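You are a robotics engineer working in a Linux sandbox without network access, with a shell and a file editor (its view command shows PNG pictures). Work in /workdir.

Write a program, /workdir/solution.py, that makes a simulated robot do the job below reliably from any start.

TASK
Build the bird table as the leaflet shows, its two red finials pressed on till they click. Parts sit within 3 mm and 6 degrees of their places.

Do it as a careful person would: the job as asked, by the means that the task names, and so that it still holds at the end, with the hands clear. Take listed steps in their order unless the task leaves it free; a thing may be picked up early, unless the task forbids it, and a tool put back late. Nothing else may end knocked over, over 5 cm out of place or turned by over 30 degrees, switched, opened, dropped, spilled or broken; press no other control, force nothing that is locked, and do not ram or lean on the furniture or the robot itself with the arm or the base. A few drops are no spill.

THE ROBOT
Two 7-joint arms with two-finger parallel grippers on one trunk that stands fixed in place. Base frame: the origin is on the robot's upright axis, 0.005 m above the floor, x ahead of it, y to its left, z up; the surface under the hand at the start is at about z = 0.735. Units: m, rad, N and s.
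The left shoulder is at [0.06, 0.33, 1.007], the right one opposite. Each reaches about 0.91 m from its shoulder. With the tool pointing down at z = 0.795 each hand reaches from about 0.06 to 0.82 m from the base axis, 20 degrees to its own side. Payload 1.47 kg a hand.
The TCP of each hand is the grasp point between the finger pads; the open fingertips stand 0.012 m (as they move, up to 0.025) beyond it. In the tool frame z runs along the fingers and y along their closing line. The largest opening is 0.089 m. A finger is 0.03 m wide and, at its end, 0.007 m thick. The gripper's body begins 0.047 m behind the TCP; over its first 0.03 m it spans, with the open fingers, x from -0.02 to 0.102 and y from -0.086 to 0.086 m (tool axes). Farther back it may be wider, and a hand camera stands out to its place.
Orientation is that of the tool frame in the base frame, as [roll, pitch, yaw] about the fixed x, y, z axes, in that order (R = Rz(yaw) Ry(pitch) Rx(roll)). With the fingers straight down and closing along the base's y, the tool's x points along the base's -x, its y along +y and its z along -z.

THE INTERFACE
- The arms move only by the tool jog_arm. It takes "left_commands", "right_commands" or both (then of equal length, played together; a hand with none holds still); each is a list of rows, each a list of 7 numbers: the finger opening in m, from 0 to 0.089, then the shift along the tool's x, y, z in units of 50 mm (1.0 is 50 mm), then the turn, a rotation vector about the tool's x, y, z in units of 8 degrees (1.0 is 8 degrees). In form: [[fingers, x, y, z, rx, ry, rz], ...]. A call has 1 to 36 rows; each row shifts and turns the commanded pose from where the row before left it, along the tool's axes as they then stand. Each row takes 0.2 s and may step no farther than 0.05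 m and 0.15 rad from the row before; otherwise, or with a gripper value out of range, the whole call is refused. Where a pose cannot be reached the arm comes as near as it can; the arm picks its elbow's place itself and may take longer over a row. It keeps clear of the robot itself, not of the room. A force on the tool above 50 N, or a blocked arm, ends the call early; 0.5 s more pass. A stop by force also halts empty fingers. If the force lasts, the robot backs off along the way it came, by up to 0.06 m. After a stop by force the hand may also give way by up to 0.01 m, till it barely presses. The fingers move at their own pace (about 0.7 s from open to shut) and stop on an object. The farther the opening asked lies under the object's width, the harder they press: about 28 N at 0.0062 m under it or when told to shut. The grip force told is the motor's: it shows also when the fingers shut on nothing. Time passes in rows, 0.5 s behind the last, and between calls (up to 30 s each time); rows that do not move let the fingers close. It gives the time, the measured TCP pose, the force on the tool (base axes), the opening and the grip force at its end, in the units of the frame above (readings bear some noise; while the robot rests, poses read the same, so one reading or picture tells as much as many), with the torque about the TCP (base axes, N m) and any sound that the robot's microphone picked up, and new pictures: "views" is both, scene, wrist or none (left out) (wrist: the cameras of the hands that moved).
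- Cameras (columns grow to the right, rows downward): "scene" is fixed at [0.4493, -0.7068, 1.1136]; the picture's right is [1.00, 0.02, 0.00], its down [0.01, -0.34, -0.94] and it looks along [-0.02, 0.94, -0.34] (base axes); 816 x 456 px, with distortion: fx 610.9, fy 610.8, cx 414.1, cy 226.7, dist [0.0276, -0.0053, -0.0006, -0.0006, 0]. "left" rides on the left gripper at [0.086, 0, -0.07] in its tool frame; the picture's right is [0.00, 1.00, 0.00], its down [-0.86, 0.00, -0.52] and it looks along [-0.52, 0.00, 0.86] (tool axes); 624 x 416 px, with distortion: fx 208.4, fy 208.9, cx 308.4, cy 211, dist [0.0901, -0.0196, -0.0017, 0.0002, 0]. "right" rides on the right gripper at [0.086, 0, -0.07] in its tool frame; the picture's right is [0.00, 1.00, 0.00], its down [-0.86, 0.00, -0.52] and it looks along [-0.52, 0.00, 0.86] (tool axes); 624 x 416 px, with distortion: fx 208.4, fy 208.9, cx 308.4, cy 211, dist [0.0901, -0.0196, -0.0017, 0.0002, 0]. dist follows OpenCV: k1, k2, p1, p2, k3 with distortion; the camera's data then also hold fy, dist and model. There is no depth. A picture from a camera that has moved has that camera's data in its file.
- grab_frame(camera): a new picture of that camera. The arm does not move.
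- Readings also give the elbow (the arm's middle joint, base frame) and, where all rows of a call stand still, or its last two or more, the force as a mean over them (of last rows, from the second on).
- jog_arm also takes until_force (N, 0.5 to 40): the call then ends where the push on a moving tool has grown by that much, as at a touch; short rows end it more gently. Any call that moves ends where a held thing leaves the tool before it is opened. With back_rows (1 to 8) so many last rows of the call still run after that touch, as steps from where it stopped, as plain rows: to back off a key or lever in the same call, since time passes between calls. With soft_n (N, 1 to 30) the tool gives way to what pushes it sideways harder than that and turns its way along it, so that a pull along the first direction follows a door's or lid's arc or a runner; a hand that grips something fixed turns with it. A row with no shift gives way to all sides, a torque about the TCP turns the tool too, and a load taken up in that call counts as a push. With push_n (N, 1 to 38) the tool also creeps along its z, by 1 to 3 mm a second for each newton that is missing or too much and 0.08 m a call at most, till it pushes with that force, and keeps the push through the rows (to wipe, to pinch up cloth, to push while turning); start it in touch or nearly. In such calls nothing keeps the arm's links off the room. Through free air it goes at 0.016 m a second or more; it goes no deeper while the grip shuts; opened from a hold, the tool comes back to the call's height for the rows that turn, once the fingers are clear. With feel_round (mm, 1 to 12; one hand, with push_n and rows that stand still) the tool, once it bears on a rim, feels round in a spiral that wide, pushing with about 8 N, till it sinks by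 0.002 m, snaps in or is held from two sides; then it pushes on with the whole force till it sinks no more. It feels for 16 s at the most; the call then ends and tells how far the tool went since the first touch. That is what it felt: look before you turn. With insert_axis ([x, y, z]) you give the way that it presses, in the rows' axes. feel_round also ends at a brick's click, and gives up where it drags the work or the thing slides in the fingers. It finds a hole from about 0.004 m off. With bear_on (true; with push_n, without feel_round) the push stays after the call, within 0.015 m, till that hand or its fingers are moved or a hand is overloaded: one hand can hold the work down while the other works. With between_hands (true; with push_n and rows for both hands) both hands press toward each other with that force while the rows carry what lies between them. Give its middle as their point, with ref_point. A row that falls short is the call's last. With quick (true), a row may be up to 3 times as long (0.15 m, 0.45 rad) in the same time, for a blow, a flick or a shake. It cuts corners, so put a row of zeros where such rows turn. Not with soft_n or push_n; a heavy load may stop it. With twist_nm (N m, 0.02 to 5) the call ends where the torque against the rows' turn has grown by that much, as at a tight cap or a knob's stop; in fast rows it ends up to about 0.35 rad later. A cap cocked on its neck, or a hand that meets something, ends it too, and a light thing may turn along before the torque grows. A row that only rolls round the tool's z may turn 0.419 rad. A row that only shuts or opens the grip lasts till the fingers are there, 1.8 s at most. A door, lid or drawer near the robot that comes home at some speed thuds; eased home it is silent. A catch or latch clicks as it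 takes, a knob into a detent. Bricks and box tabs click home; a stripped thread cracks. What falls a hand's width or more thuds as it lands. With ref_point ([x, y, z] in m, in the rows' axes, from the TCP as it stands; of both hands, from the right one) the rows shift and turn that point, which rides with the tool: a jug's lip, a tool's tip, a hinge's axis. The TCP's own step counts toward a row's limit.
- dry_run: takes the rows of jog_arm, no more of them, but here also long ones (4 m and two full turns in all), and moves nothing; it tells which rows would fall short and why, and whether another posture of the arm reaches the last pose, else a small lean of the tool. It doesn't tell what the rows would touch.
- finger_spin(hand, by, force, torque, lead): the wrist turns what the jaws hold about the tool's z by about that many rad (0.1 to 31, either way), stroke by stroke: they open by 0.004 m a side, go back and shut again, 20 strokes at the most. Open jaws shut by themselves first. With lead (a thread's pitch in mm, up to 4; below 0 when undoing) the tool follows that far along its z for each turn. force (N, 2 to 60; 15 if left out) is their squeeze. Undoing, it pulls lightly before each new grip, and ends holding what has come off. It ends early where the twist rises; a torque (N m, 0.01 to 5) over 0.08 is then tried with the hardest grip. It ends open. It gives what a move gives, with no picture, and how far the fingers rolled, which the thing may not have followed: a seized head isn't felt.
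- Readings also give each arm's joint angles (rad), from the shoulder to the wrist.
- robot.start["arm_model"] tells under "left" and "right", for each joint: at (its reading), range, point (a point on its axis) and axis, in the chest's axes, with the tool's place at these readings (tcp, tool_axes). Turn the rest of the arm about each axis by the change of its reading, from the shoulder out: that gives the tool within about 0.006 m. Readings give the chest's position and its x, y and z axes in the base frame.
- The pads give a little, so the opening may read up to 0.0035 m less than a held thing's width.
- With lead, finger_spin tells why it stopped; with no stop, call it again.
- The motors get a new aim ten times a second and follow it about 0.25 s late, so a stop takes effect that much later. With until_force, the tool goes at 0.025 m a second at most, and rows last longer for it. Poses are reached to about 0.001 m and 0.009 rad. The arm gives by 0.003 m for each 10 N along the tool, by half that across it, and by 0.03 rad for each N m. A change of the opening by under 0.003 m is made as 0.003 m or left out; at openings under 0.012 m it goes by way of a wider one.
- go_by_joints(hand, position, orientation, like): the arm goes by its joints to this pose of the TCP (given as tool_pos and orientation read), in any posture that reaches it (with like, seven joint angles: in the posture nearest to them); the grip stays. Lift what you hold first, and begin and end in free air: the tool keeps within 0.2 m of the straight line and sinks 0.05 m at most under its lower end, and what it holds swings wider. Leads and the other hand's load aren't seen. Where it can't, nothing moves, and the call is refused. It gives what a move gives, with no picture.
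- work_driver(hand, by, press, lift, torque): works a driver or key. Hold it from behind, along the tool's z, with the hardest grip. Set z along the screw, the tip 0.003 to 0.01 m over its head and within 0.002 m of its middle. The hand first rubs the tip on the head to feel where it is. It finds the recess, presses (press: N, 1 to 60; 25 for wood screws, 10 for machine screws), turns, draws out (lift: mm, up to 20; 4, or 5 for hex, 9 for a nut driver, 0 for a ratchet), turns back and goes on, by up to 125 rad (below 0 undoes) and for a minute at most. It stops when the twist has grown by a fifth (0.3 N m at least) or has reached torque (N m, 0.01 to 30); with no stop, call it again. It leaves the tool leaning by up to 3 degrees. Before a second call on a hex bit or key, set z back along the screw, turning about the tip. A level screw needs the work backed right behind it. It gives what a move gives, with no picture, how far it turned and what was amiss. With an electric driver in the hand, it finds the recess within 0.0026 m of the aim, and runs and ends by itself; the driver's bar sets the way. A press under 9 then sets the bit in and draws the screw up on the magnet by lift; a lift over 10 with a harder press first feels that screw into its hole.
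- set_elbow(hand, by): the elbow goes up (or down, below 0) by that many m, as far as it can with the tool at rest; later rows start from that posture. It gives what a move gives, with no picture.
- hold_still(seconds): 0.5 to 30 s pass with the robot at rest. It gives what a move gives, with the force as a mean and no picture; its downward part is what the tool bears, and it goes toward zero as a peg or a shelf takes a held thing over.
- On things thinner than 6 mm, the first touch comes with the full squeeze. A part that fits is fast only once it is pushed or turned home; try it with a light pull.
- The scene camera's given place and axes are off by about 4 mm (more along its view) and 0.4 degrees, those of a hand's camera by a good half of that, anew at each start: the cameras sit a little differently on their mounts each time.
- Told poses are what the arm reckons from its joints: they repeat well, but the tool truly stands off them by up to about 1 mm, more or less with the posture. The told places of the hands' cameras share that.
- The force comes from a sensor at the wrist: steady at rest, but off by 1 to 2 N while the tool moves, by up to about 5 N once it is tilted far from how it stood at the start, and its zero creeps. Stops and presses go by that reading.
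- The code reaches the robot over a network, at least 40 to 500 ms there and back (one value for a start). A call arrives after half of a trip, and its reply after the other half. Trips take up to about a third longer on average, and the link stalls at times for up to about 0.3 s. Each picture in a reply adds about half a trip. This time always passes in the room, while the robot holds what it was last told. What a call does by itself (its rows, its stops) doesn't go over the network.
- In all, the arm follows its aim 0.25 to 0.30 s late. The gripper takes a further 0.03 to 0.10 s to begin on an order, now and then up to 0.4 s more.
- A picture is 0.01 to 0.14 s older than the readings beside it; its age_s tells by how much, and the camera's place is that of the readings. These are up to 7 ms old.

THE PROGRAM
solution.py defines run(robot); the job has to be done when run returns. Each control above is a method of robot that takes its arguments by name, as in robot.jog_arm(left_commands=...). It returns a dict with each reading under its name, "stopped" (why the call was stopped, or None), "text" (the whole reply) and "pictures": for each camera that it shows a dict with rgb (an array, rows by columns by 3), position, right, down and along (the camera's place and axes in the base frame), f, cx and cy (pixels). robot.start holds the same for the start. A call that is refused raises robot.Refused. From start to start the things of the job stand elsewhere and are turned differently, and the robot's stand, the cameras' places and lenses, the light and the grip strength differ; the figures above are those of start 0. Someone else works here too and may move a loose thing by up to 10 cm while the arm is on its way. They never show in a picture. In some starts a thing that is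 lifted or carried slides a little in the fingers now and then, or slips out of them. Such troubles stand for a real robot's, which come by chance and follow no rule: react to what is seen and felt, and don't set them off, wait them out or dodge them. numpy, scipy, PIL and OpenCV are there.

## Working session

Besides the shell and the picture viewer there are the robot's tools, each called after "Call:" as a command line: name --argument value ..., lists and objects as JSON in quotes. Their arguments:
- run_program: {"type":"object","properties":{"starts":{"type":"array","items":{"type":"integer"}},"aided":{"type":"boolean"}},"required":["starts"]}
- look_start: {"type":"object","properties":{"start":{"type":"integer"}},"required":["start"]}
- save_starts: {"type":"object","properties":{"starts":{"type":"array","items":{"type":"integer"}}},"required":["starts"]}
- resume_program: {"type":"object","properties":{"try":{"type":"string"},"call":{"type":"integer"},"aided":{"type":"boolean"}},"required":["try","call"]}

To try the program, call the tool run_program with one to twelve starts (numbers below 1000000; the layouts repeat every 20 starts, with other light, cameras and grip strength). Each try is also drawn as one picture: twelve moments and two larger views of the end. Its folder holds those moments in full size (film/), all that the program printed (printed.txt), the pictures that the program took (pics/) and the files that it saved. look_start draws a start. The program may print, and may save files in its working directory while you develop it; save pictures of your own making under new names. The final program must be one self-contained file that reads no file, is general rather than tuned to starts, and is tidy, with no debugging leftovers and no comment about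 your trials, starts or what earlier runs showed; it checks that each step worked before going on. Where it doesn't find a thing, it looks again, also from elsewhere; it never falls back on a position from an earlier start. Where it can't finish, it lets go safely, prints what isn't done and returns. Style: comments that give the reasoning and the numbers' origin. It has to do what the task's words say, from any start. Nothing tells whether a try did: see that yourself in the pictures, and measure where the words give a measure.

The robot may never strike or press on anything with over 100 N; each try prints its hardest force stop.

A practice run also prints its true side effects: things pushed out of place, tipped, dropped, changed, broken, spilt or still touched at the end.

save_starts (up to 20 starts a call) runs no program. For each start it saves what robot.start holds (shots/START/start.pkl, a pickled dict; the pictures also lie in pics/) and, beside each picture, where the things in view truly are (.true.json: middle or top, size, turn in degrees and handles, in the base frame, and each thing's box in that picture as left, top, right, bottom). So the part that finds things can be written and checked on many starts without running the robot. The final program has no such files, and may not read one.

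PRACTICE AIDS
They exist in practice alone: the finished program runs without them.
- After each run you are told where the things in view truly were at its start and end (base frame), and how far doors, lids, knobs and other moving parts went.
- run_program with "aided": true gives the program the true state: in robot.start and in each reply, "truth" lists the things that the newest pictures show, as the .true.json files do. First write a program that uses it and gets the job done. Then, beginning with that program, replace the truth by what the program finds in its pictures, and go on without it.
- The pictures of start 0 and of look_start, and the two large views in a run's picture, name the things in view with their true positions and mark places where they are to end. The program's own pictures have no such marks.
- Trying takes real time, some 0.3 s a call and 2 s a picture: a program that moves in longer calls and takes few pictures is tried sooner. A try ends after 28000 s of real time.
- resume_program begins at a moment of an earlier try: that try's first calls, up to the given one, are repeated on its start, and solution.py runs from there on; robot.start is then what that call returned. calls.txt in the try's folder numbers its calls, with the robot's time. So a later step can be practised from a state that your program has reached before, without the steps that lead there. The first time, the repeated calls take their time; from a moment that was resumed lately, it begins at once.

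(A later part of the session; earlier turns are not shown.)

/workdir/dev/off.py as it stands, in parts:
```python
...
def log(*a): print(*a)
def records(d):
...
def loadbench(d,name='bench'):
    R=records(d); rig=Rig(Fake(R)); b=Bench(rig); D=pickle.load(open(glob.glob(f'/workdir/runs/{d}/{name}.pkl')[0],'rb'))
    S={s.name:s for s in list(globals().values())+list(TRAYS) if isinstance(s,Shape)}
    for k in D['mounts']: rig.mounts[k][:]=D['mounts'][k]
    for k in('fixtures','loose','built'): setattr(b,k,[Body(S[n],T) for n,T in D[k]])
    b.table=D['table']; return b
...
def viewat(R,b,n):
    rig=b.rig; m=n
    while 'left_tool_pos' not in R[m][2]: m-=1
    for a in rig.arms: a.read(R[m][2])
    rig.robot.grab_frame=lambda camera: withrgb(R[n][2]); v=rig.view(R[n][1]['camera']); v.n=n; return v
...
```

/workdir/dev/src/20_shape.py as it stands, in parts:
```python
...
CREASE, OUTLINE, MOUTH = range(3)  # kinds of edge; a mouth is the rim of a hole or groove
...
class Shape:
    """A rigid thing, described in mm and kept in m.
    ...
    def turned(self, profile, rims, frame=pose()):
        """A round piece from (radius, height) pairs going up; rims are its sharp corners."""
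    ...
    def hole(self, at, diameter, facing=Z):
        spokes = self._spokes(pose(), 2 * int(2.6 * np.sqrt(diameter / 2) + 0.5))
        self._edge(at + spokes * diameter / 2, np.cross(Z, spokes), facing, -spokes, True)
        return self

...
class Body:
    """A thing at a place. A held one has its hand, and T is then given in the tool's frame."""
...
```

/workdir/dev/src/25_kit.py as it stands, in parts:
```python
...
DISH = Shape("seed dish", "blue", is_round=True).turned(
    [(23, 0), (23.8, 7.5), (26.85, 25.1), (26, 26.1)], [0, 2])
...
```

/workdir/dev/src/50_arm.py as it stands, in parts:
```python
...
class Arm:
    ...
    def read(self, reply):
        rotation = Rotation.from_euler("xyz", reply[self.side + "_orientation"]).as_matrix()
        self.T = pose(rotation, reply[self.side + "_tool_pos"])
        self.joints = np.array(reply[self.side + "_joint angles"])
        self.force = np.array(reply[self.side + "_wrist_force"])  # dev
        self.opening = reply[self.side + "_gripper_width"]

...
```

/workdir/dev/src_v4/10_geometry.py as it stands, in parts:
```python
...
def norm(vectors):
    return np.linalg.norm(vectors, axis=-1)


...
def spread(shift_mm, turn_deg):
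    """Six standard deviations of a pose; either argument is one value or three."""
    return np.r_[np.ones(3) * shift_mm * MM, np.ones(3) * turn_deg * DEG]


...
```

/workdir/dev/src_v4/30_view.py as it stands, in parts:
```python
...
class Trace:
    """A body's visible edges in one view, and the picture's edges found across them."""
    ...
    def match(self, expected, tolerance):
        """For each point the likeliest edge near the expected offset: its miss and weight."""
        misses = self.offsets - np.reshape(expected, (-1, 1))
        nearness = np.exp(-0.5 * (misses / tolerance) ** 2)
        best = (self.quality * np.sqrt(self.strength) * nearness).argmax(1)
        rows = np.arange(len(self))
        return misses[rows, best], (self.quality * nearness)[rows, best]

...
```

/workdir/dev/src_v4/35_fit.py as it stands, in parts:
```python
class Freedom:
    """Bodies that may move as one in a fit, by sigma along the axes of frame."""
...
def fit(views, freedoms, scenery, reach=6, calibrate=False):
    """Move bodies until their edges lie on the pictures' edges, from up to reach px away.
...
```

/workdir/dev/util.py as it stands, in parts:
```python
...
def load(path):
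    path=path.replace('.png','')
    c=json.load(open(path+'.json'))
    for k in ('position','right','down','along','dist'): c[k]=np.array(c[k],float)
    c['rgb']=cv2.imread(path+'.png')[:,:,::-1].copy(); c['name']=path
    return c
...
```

View /workdir/tmp/a.png

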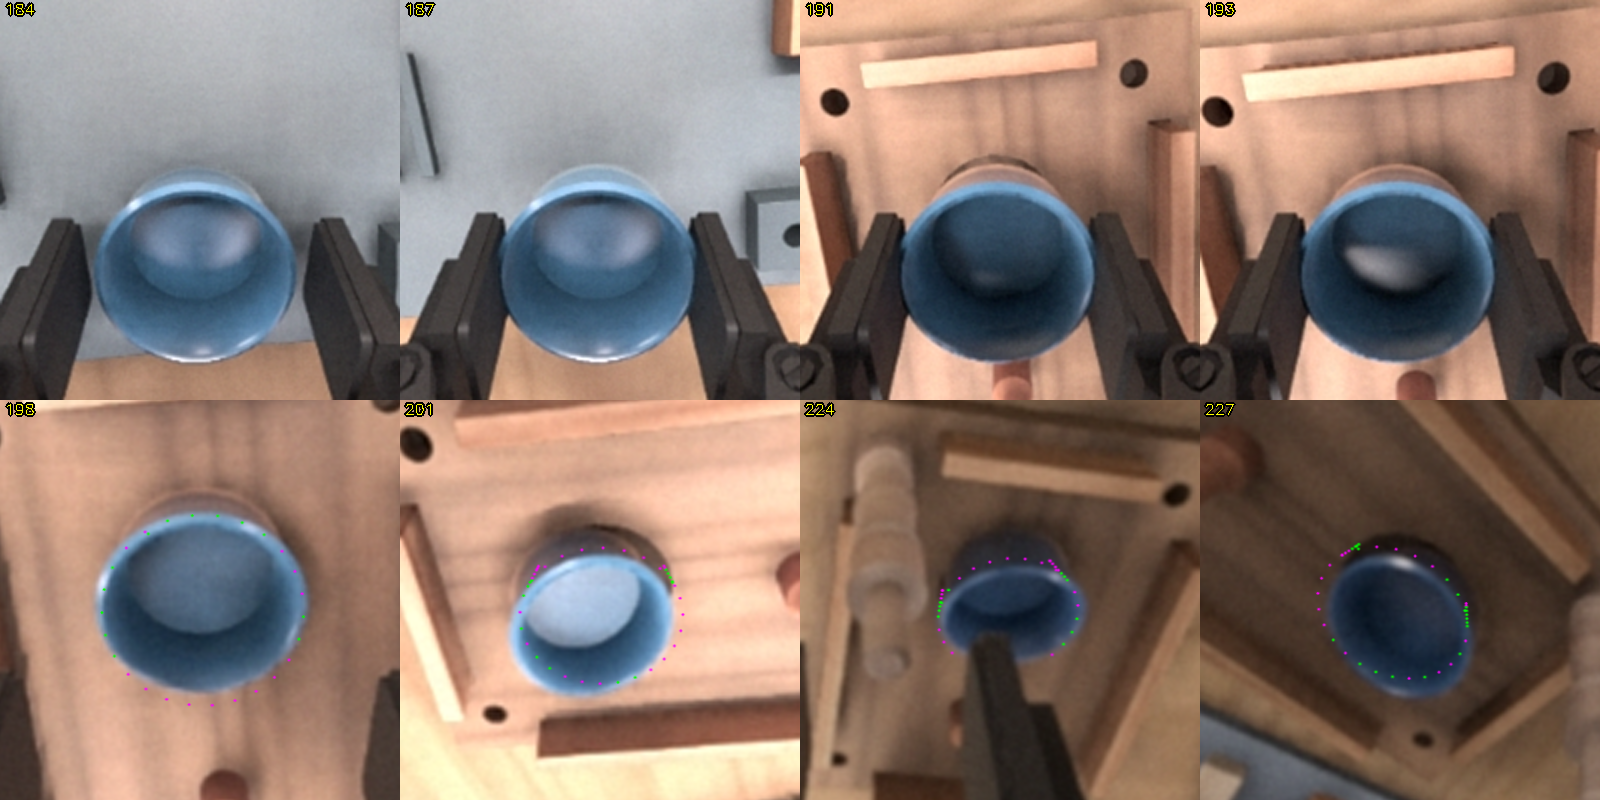

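```bash
cd /workdir/dev; cat > t38.py <<'EOF'
import glob,re,collections,numpy as np
S=collections.defaultdict(list)
for f in sorted(glob.glob('/workdir/runs/03[12]_*/log.txt')+glob.glob('/workdir/runs/01[89]_*/log.txt')+glob.glob('/workdir/runs/03[3-9]_*/log.txt')):
    L=open(f).read().split('\n')
    for a,l in zip(L,L[1:]):
        if '  built' in a and 'SITS' in l:
            m=re.match(r'\[(\d+)\]\s+SITS (.*?) \[(.*?)\] (\S+) (\S+) \[(.*)\]',l)
            o=[float(x) for x in m[3].split()]; S[m[2]].append((max(o),f.split('/')[-2].replace('start',''),int(m[1]),float(m[5]),round(float(np.linalg.norm([float(x) for x in m[6].split()])),1)))
for k,v in S.items():
    print(k,len(v),'median',np.median([x[0] for x in v]),'\n   low',sorted(v)[:5],'\n   far',sorted(v,key=lambda x:-x[3])[:5])
EOF
python t38.py | tr -d "'"; cat > t39.py <<'EOF'
import os; os.environ['OPENBLAS_NUM_THREADS']='1'
from off import *
def notes(d):
    N={}
    with open(f'/workdir/runs/{d}/notes.pkl','rb') as f:
        while True:
            try: n,k=pickle.load(f); N[n]=k
            except EOFError: return N
if __name__=='__main__':
  tot=0; ds=np.arange(46,52,.5); hs=(25,25.5,26)
  tb=0; db=np.arange(39,45,.5); hb=(2,3,4,5)
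  for d in ['032_start%d'%s for s in(124,125,127,128,129,131,136,138,157)]:
    R=records(d); b=loadbench(d,'bench6')
    for n,k in notes(d).items():
        if k['held'][0]=='seed dish':
            v=viewat(R,b,n); arm=[a for a in b.rig.arms if a.side==R[n][1]['camera']][0]
            x=Body(DISH,k['held'][1],arm); fit([v],[Freedom([x],spread((.3,.3,.05),.3))],[],3)
            def sc(D,h):
                s=Shape('x','blue',is_round=True).turned([(1,0),(1,3)],[]).hole((0,0,h),D); t=Trace(v,Body(s,x.T,arm),[],2); return t.match(0,1.)[1][t.kinds==MOUTH].mean()
            tot=tot+np.array([[sc(D,h) for D in ds] for h in hs]); tb=tb+np.array([[sc(D,h) for D in db] for h in hb])
  print(ds); print(tot/27); print(db); print(tb/27)
EOF
python t39.py; sed -n 95,158p src/30_view.py
```

```text
short slat 96 median 0.71 
   low [(0.55, 018_85, 59, 0.5, 0.4), (0.55, 031_117, 58, 1.0, 0.8), (0.56, 018_84, 86, 0.4, 0.4), (0.59, 018_85, 87, 0.2, 0.1), (0.6, 031_121, 58, 1.0, 0.9)] 
   far [(0.74, 018_78, 106, 1.7, 1.5), (0.7, 019_96, 81, 1.6, 1.5), (0.71, 018_83, 84, 1.5, 1.0), (0.76, 019_98, 84, 1.5, 1.3), (0.68, 032_129, 63, 1.5, 1.5)]
long slat 95 median 0.75 
   low [(0.55, 018_84, 112, 0.7, 0.5), (0.55, 032_137, 124, 0.5, 0.3), (0.59, 018_75, 139, 0.4, 0.3), (0.63, 018_85, 110, 0.3, 0.1), (0.63, 019_95, 144, 0.6, 0.5)] 
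   far [(0.72, 019_98, 108, 1.6, 1.0), (0.73, 032_128, 146, 1.5, 1.0), (0.74, 031_116, 115, 1.4, 0.9), (0.72, 018_78, 140, 1.3, 0.9), (0.76, 019_96, 105, 1.3, 0.9)]
apple peg 47 median 0.66 
   low [(0.44, 032_131, 164, 1.4, 1.3), (0.51, 032_128, 171, 0.7, 0.7), (0.52, 018_87, 159, 0.6, 0.5), (0.53, 018_80, 163, 0.6, 0.6), (0.53, 031_117, 177, 0.4, 0.3)] 
   far [(0.44, 032_131, 164, 1.4, 1.3), (0.67, 019_94, 167, 1.1, 1.0), (0.63, 018_78, 193, 0.8, 0.4), (0.78, 031_121, 189, 0.8, 0.7), (0.66, 032_138, 167, 0.8, 0.7)]
seed dish 49 median 0.8 
   low [(0.35, 032_137, 201, 3.5, 0.9), (0.51, 018_79, 185, 3.7, 3.4), (0.62, 018_79, 207, 6.5, 4.3), (0.66, 018_83, 177, 0.7, 0.6), (0.73, 019_94, 190, 0.9, 0.8)] 
   far [(0.62, 018_79, 207, 6.5, 4.3), (0.51, 018_79, 185, 3.7, 3.4), (0.35, 032_137, 201, 3.5, 0.9), (0.79, 019_96, 181, 1.7, 1.2), (0.79, 018_81, 180, 1.6, 1.3)]
post 187 median 0.55 
   low [(0.39, 019_98, 258, 0.7, 0.5), (0.39, 032_137, 227, 1.0, 0.9), (0.4, 032_128, 256, 0.7, 0.6), (0.41, 032_137, 302, 0.9, 0.6), (0.42, 031_113, 228, 0.7, 0.6)] 
   far [(0.48, 032_129, 258, 1.7, 1.7), (0.53, 031_119, 245, 1.6, 1.3), (0.61, 032_131, 238, 1.3, 1.2), (0.49, 019_99, 232, 1.1, 0.8), (0.62, 031_115, 288, 1.1, 0.6)]
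wall plate 90 median 0.79 
   low [(0.68, 018_85, 322, 0.4, 0.3), (0.68, 019_88, 351, 0.8, 0.5), (0.68, 019_91, 316, 1.0, 0.9), (0.68, 032_131, 324, 1.5, 1.2), (0.68, 032_137, 333, 2.4, 1.0)] 
   far [(0.68, 032_137, 333, 2.4, 1.0), (0.79, 019_98, 391, 2.2, 1.2), (0.72, 031_120, 375, 1.5, 0.7), (0.68, 032_131, 324, 1.5, 1.2), (0.8, 032_157, 369, 1.5, 1.1)]
gable 89 median 0.71 
   low [(0.59, 019_98, 418, 0.6, 0.2), (0.6, 018_85, 344, 0.9, 0.7), (0.6, 031_117, 419, 1.3, 0.9), (0.61, 031_117, 393, 0.6, 0.3), (0.61, 032_129, 388, 1.3, 1.2)] 
   far [(0.7, 018_83, 373, 1.9, 1.5), (0.68, 019_98, 442, 1.8, 1.7), (0.7, 018_80, 372, 1.5, 1.1), (0.72, 018_87, 367, 1.5, 1.3), (0.7, 031_116, 474, 1.5, 1.3)]
ridge beam 51 median 0.71 
   low [(0.54, 032_130, 462, 18.0, 8.5), (0.55, 032_128, 517, 18.3, 7.9), (0.59, 031_119, 456, 20.0, 9.6), (0.6, 019_88, 458, 0.3, 0.2), (0.61, 032_137, 491, 5.5, 2.7)] 
   far [(0.59, 031_119, 456, 20.0, 9.6), (0.55, 032_128, 517, 18.3, 7.9), (0.54, 032_130, 462, 18.0, 8.5), (0.77, 018_82, 411, 6.5, 2.9), (0.65, 031_123, 455, 6.2, 3.0)]
roof panel 87 median 0.67 
   low [(0.52, 031_116, 523, 0.5, 0.3), (0.52, 031_122, 471, 0.7, 0.4), (0.55, 031_119, 521, 0.5, 0.4), (0.56, 019_94, 515, 1.3, 0.8), (0.56, 032_128, 568, 0.9, 0.6)] 
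   far [(0.63, 019_92, 775, 1.8, 1.1), (0.56, 019_94, 515, 1.3, 0.8), (0.7, 018_83, 463, 1.2, 0.7), (0.74, 018_87, 416, 1.2, 1.0), (0.66, 019_88, 484, 1.2, 0.9)]
ridge cap 41 median 0.86 
   low [(0.78, 032_129, 528, 0.7, 0.5), (0.8, 018_82, 512, 0.5, 0.4), (0.8, 031_114, 530, 1.1, 0.6), (0.8, 031_123, 564, 0.8, 0.2), (0.81, 019_96, 553, 1.2, 1.0)] 
   far [(0.93, 019_94, 632, 1.6, 1.3), (0.92, 019_98, 545, 1.5, 1.2), (0.9, 031_121, 545, 1.5, 1.0), (0.82, 031_113, 508, 1.4, 1.0), (0.84, 031_116, 798, 1.4, 0.9)]
finial 80 median 0.75 
   low [(0.35, 018_84, 1096, 2.0, 2.0), (0.59, 018_84, 991, 7.2, 7.0), (0.62, 031_123, 592, 1.8, 1.8), (0.68, 018_85, 537, 2.2, 2.2), (0.69, 019_96, 731, 1.8, 1.7)] 
   far [(0.59, 018_84, 991, 7.2, 7.0), (0.77, 031_118, 516, 2.4, 2.3), (0.77, 018_79, 574, 2.3, 2.3), (0.72, 019_95, 610, 2.3, 2.2), (0.77, 031_122, 546, 2.3, 2.3)]
[46.  46.5 47.  47.5 48.  48.5 49.  49.5 50.  50.5 51.  51.5]
[[0.22 0.27 0.3  0.33 0.35 0.34 0.32 0.28 0.21 0.16 0.13 0.13]
 [0.2  0.23 0.27 0.31 0.35 0.37 0.37 0.33 0.27 0.23 0.19 0.19]
 [0.19 0.21 0.24 0.29 0.32 0.37 0.38 0.4  0.36 0.32 0.29 0.26]]
[39.  39.5 40.  40.5 41.  41.5 42.  42.5 43.  43.5 44.  44.5]
[[0.01 0.01 0.01 0.01 0.02 0.02 0.02 0.03 0.03 0.05 0.07 0.11]
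 [0.02 0.01 0.02 0.02 0.02 0.03 0.03 0.03 0.03 0.03 0.04 0.06]
 [0.01 0.02 0.02 0.03 0.03 0.04 0.04 0.04 0.04 0.03 0.03 0.04]
 [0.02 0.03 0.03 0.04 0.04 0.04 0.04 0.04 0.04 0.04 0.05 0.05]]
class Trace:
    """A body's visible edges in one view, and the picture's edges found across them."""

    def __init__(self, view, body, others, reach):
        self.view, self.body = view, body
        T = body.seen_at(view)
        eye = moved(inverse(T), view.T[:3, 3])
        local, tangents, outward, kinds = body.shape.contour(eye)
        points = moved(T, local)
        keep = ~body.shape.hides(eye, local, -0.25 * MM)
        self.possible = keep.sum()
        keep[keep] = view.shows(points[keep], body.shape)
        # Sight lines end 4 mm early, so that what a body stands on does not hide its foot.
        ends = points[keep] + 4 * MM * unit(view.told[:3, 3] - points[keep])
        keep[keep] = ~view.hidden(ends, [other for other in others if other is not body], 0.8 * MM)
        points, tangents, outward = points[keep], tangents[keep], outward[keep]
        self.points, self.kinds, self.keep = points, kinds[keep], keep
        if not len(points):
            return
        probes = view.project(points[:, None] + np.vstack([np.zeros(3), np.eye(3) * 1e-4]))
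        self.pixels = probes[:, 0]
        flow = (probes[:, 1:] - probes[:, :1]) / 1e-4
        normals = unit(np.einsum("nij,ni->nj", flow, tangents @ T[:3, :3].T))[:, ::-1] * (1, -1)
        gain = np.einsum("nij,nj->ni", flow, normals)
        sign = np.where((gain * (outward @ T[:3, :3].T)).sum(1) < 0, -1, 1)[:, None]
        self.normals = normals * sign  # in the picture, pointing off the material
        self.gain = gain * sign        # pixels along the normal for each m that the point moves
        self._measure(reach)

    def __len__(self):
        return len(self.points)

    def _measure(self, reach):
        steps = np.arange(-reach - 1, reach + 1.1, 1.0)
        line = self.pixels[:, None] + self.normals[:, None] * steps[:, None]
        nx, ny = self.normals[:, 0, None, None], self.normals[:, 1, None, None]
        aside = self.normals[:, None, ::-1] * (0.7, -0.7)
        dx, dy = (sum(sample(image, line + s * aside, cv2.INTER_CUBIC) for s in (-1, 1)) / 2
                  for image in (self.view.dx, self.view.dy))
        across, along = dx * nx + dy * ny, dy * nx - dx * ny
        size = norm(across)
        before, here, after = size[:, :-2], size[:, 1:-1], size[:, 2:]
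        peak = (here > before) & (here >= after)
        peak &= (self.kinds != MOUTH)[:, None] | (across[:, 1:-1, 0] < 0)  # holes are dark
        curve = np.minimum(before - 2 * here + after, -1e-6)
        self.offsets = steps[1:-1] + np.where(peak, 0.5 * (before - after) / curve, 0)
        energy = np.maximum(here ** 2 - 4 * norm(along)[:, 1:-1] ** 2, 0) * peak
        self.quality = energy / (energy + (3 * self.view.grain) ** 2)
        self.strength = np.sqrt(energy)

    def match(self, expected, tolerance):
        """For each point the likeliest edge near the expected offset: its miss and weight."""
        misses = self.offsets - np.reshape(expected, (-1, 1))
        nearness = np.exp(-0.5 * (misses / tolerance) ** 2)
        best = (self.quality * np.sqrt(self.strength) * nearness).argmax(1)
        rows = np.arange(len(self))
        return misses[rows, best], (self.quality * nearness)[rows, best]

    def leverage(self, frame):
        """Pixels that each point moves for a step of the given frame, which carries it."""
        moment = np.cross(self.points - frame[:3, 3], self.gain)
        return np.hstack([self.gain @ frame[:3, :3], moment @ frame[:3, :3]])
```

```bash
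cd /workdir; ls; ls dev dev/src; wc -l dev/src/*.py; cat dev/mk.sh
```

```text
dev
pics
runs
shots
solution.py
start0
tmp
dev:
aim.py
base0.py
cr.py
dims.py
e11.py
e12.py
e13.py
e14.py
ed.py
ev.sh
ex1.py
ex2.py
ex3.py
ex4.py
ex5.py
exB.py
exC.py
exD.py
exD2.py
exE.py
exF.py
expA.py
fd1.py
fd2.py
fitdims.py
kin0.py
lg.sh
mk.sh
off.py
pics.py
q.py
q2.py
q3.py
rec.py
src
src_v1
src_v2
src_v3
src_v4
t1.py
t10.py
t11.py
t12.py
t13.py
t14.py
t15.py
t16.py
t17.py
t18.py
t19.py
t2.py
t20.py
t21.py
t22.py
t23.py
t24.py
t25.py
t26.py
t27.py
t28.py
t29.py
t3.py
t30.py
t31.py
t32.py
t33.py
t34.py
t35.py
t36.py
t37.py
t38.py
t39.py
t4.py
t5.py
t6.py
t7.py
t8.py
t9.py
top.py
txt.py
util.py

dev/src:
10_geometry.py
20_shape.py
25_kit.py
30_view.py
35_fit.py
40_search.py
50_arm.py
60_bench.py
70_plan.py
80_build.py
    89 dev/src/10_geometry.py
   278 dev/src/20_shape.py
   200 dev/src/25_kit.py
   158 dev/src/30_view.py
   109 dev/src/35_fit.py
   151 dev/src/40_search.py
   226 dev/src/50_arm.py
   428 dev/src/60_bench.py
   331 dev/src/70_plan.py
   430 dev/src/80_build.py
  2400 total
#!/bin/bash
# dev build: sources + optional extra script + recorder
cd /workdir/dev; (echo "import os; os.environ['OPENBLAS_NUM_THREADS']='1'"; cat src/*.py "$@" rec.py) > ../solution.py; python -m pyflakes ../solution.py 2>/dev/null; python -c "import ast;ast.parse(open('../solution.py').read())"
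```

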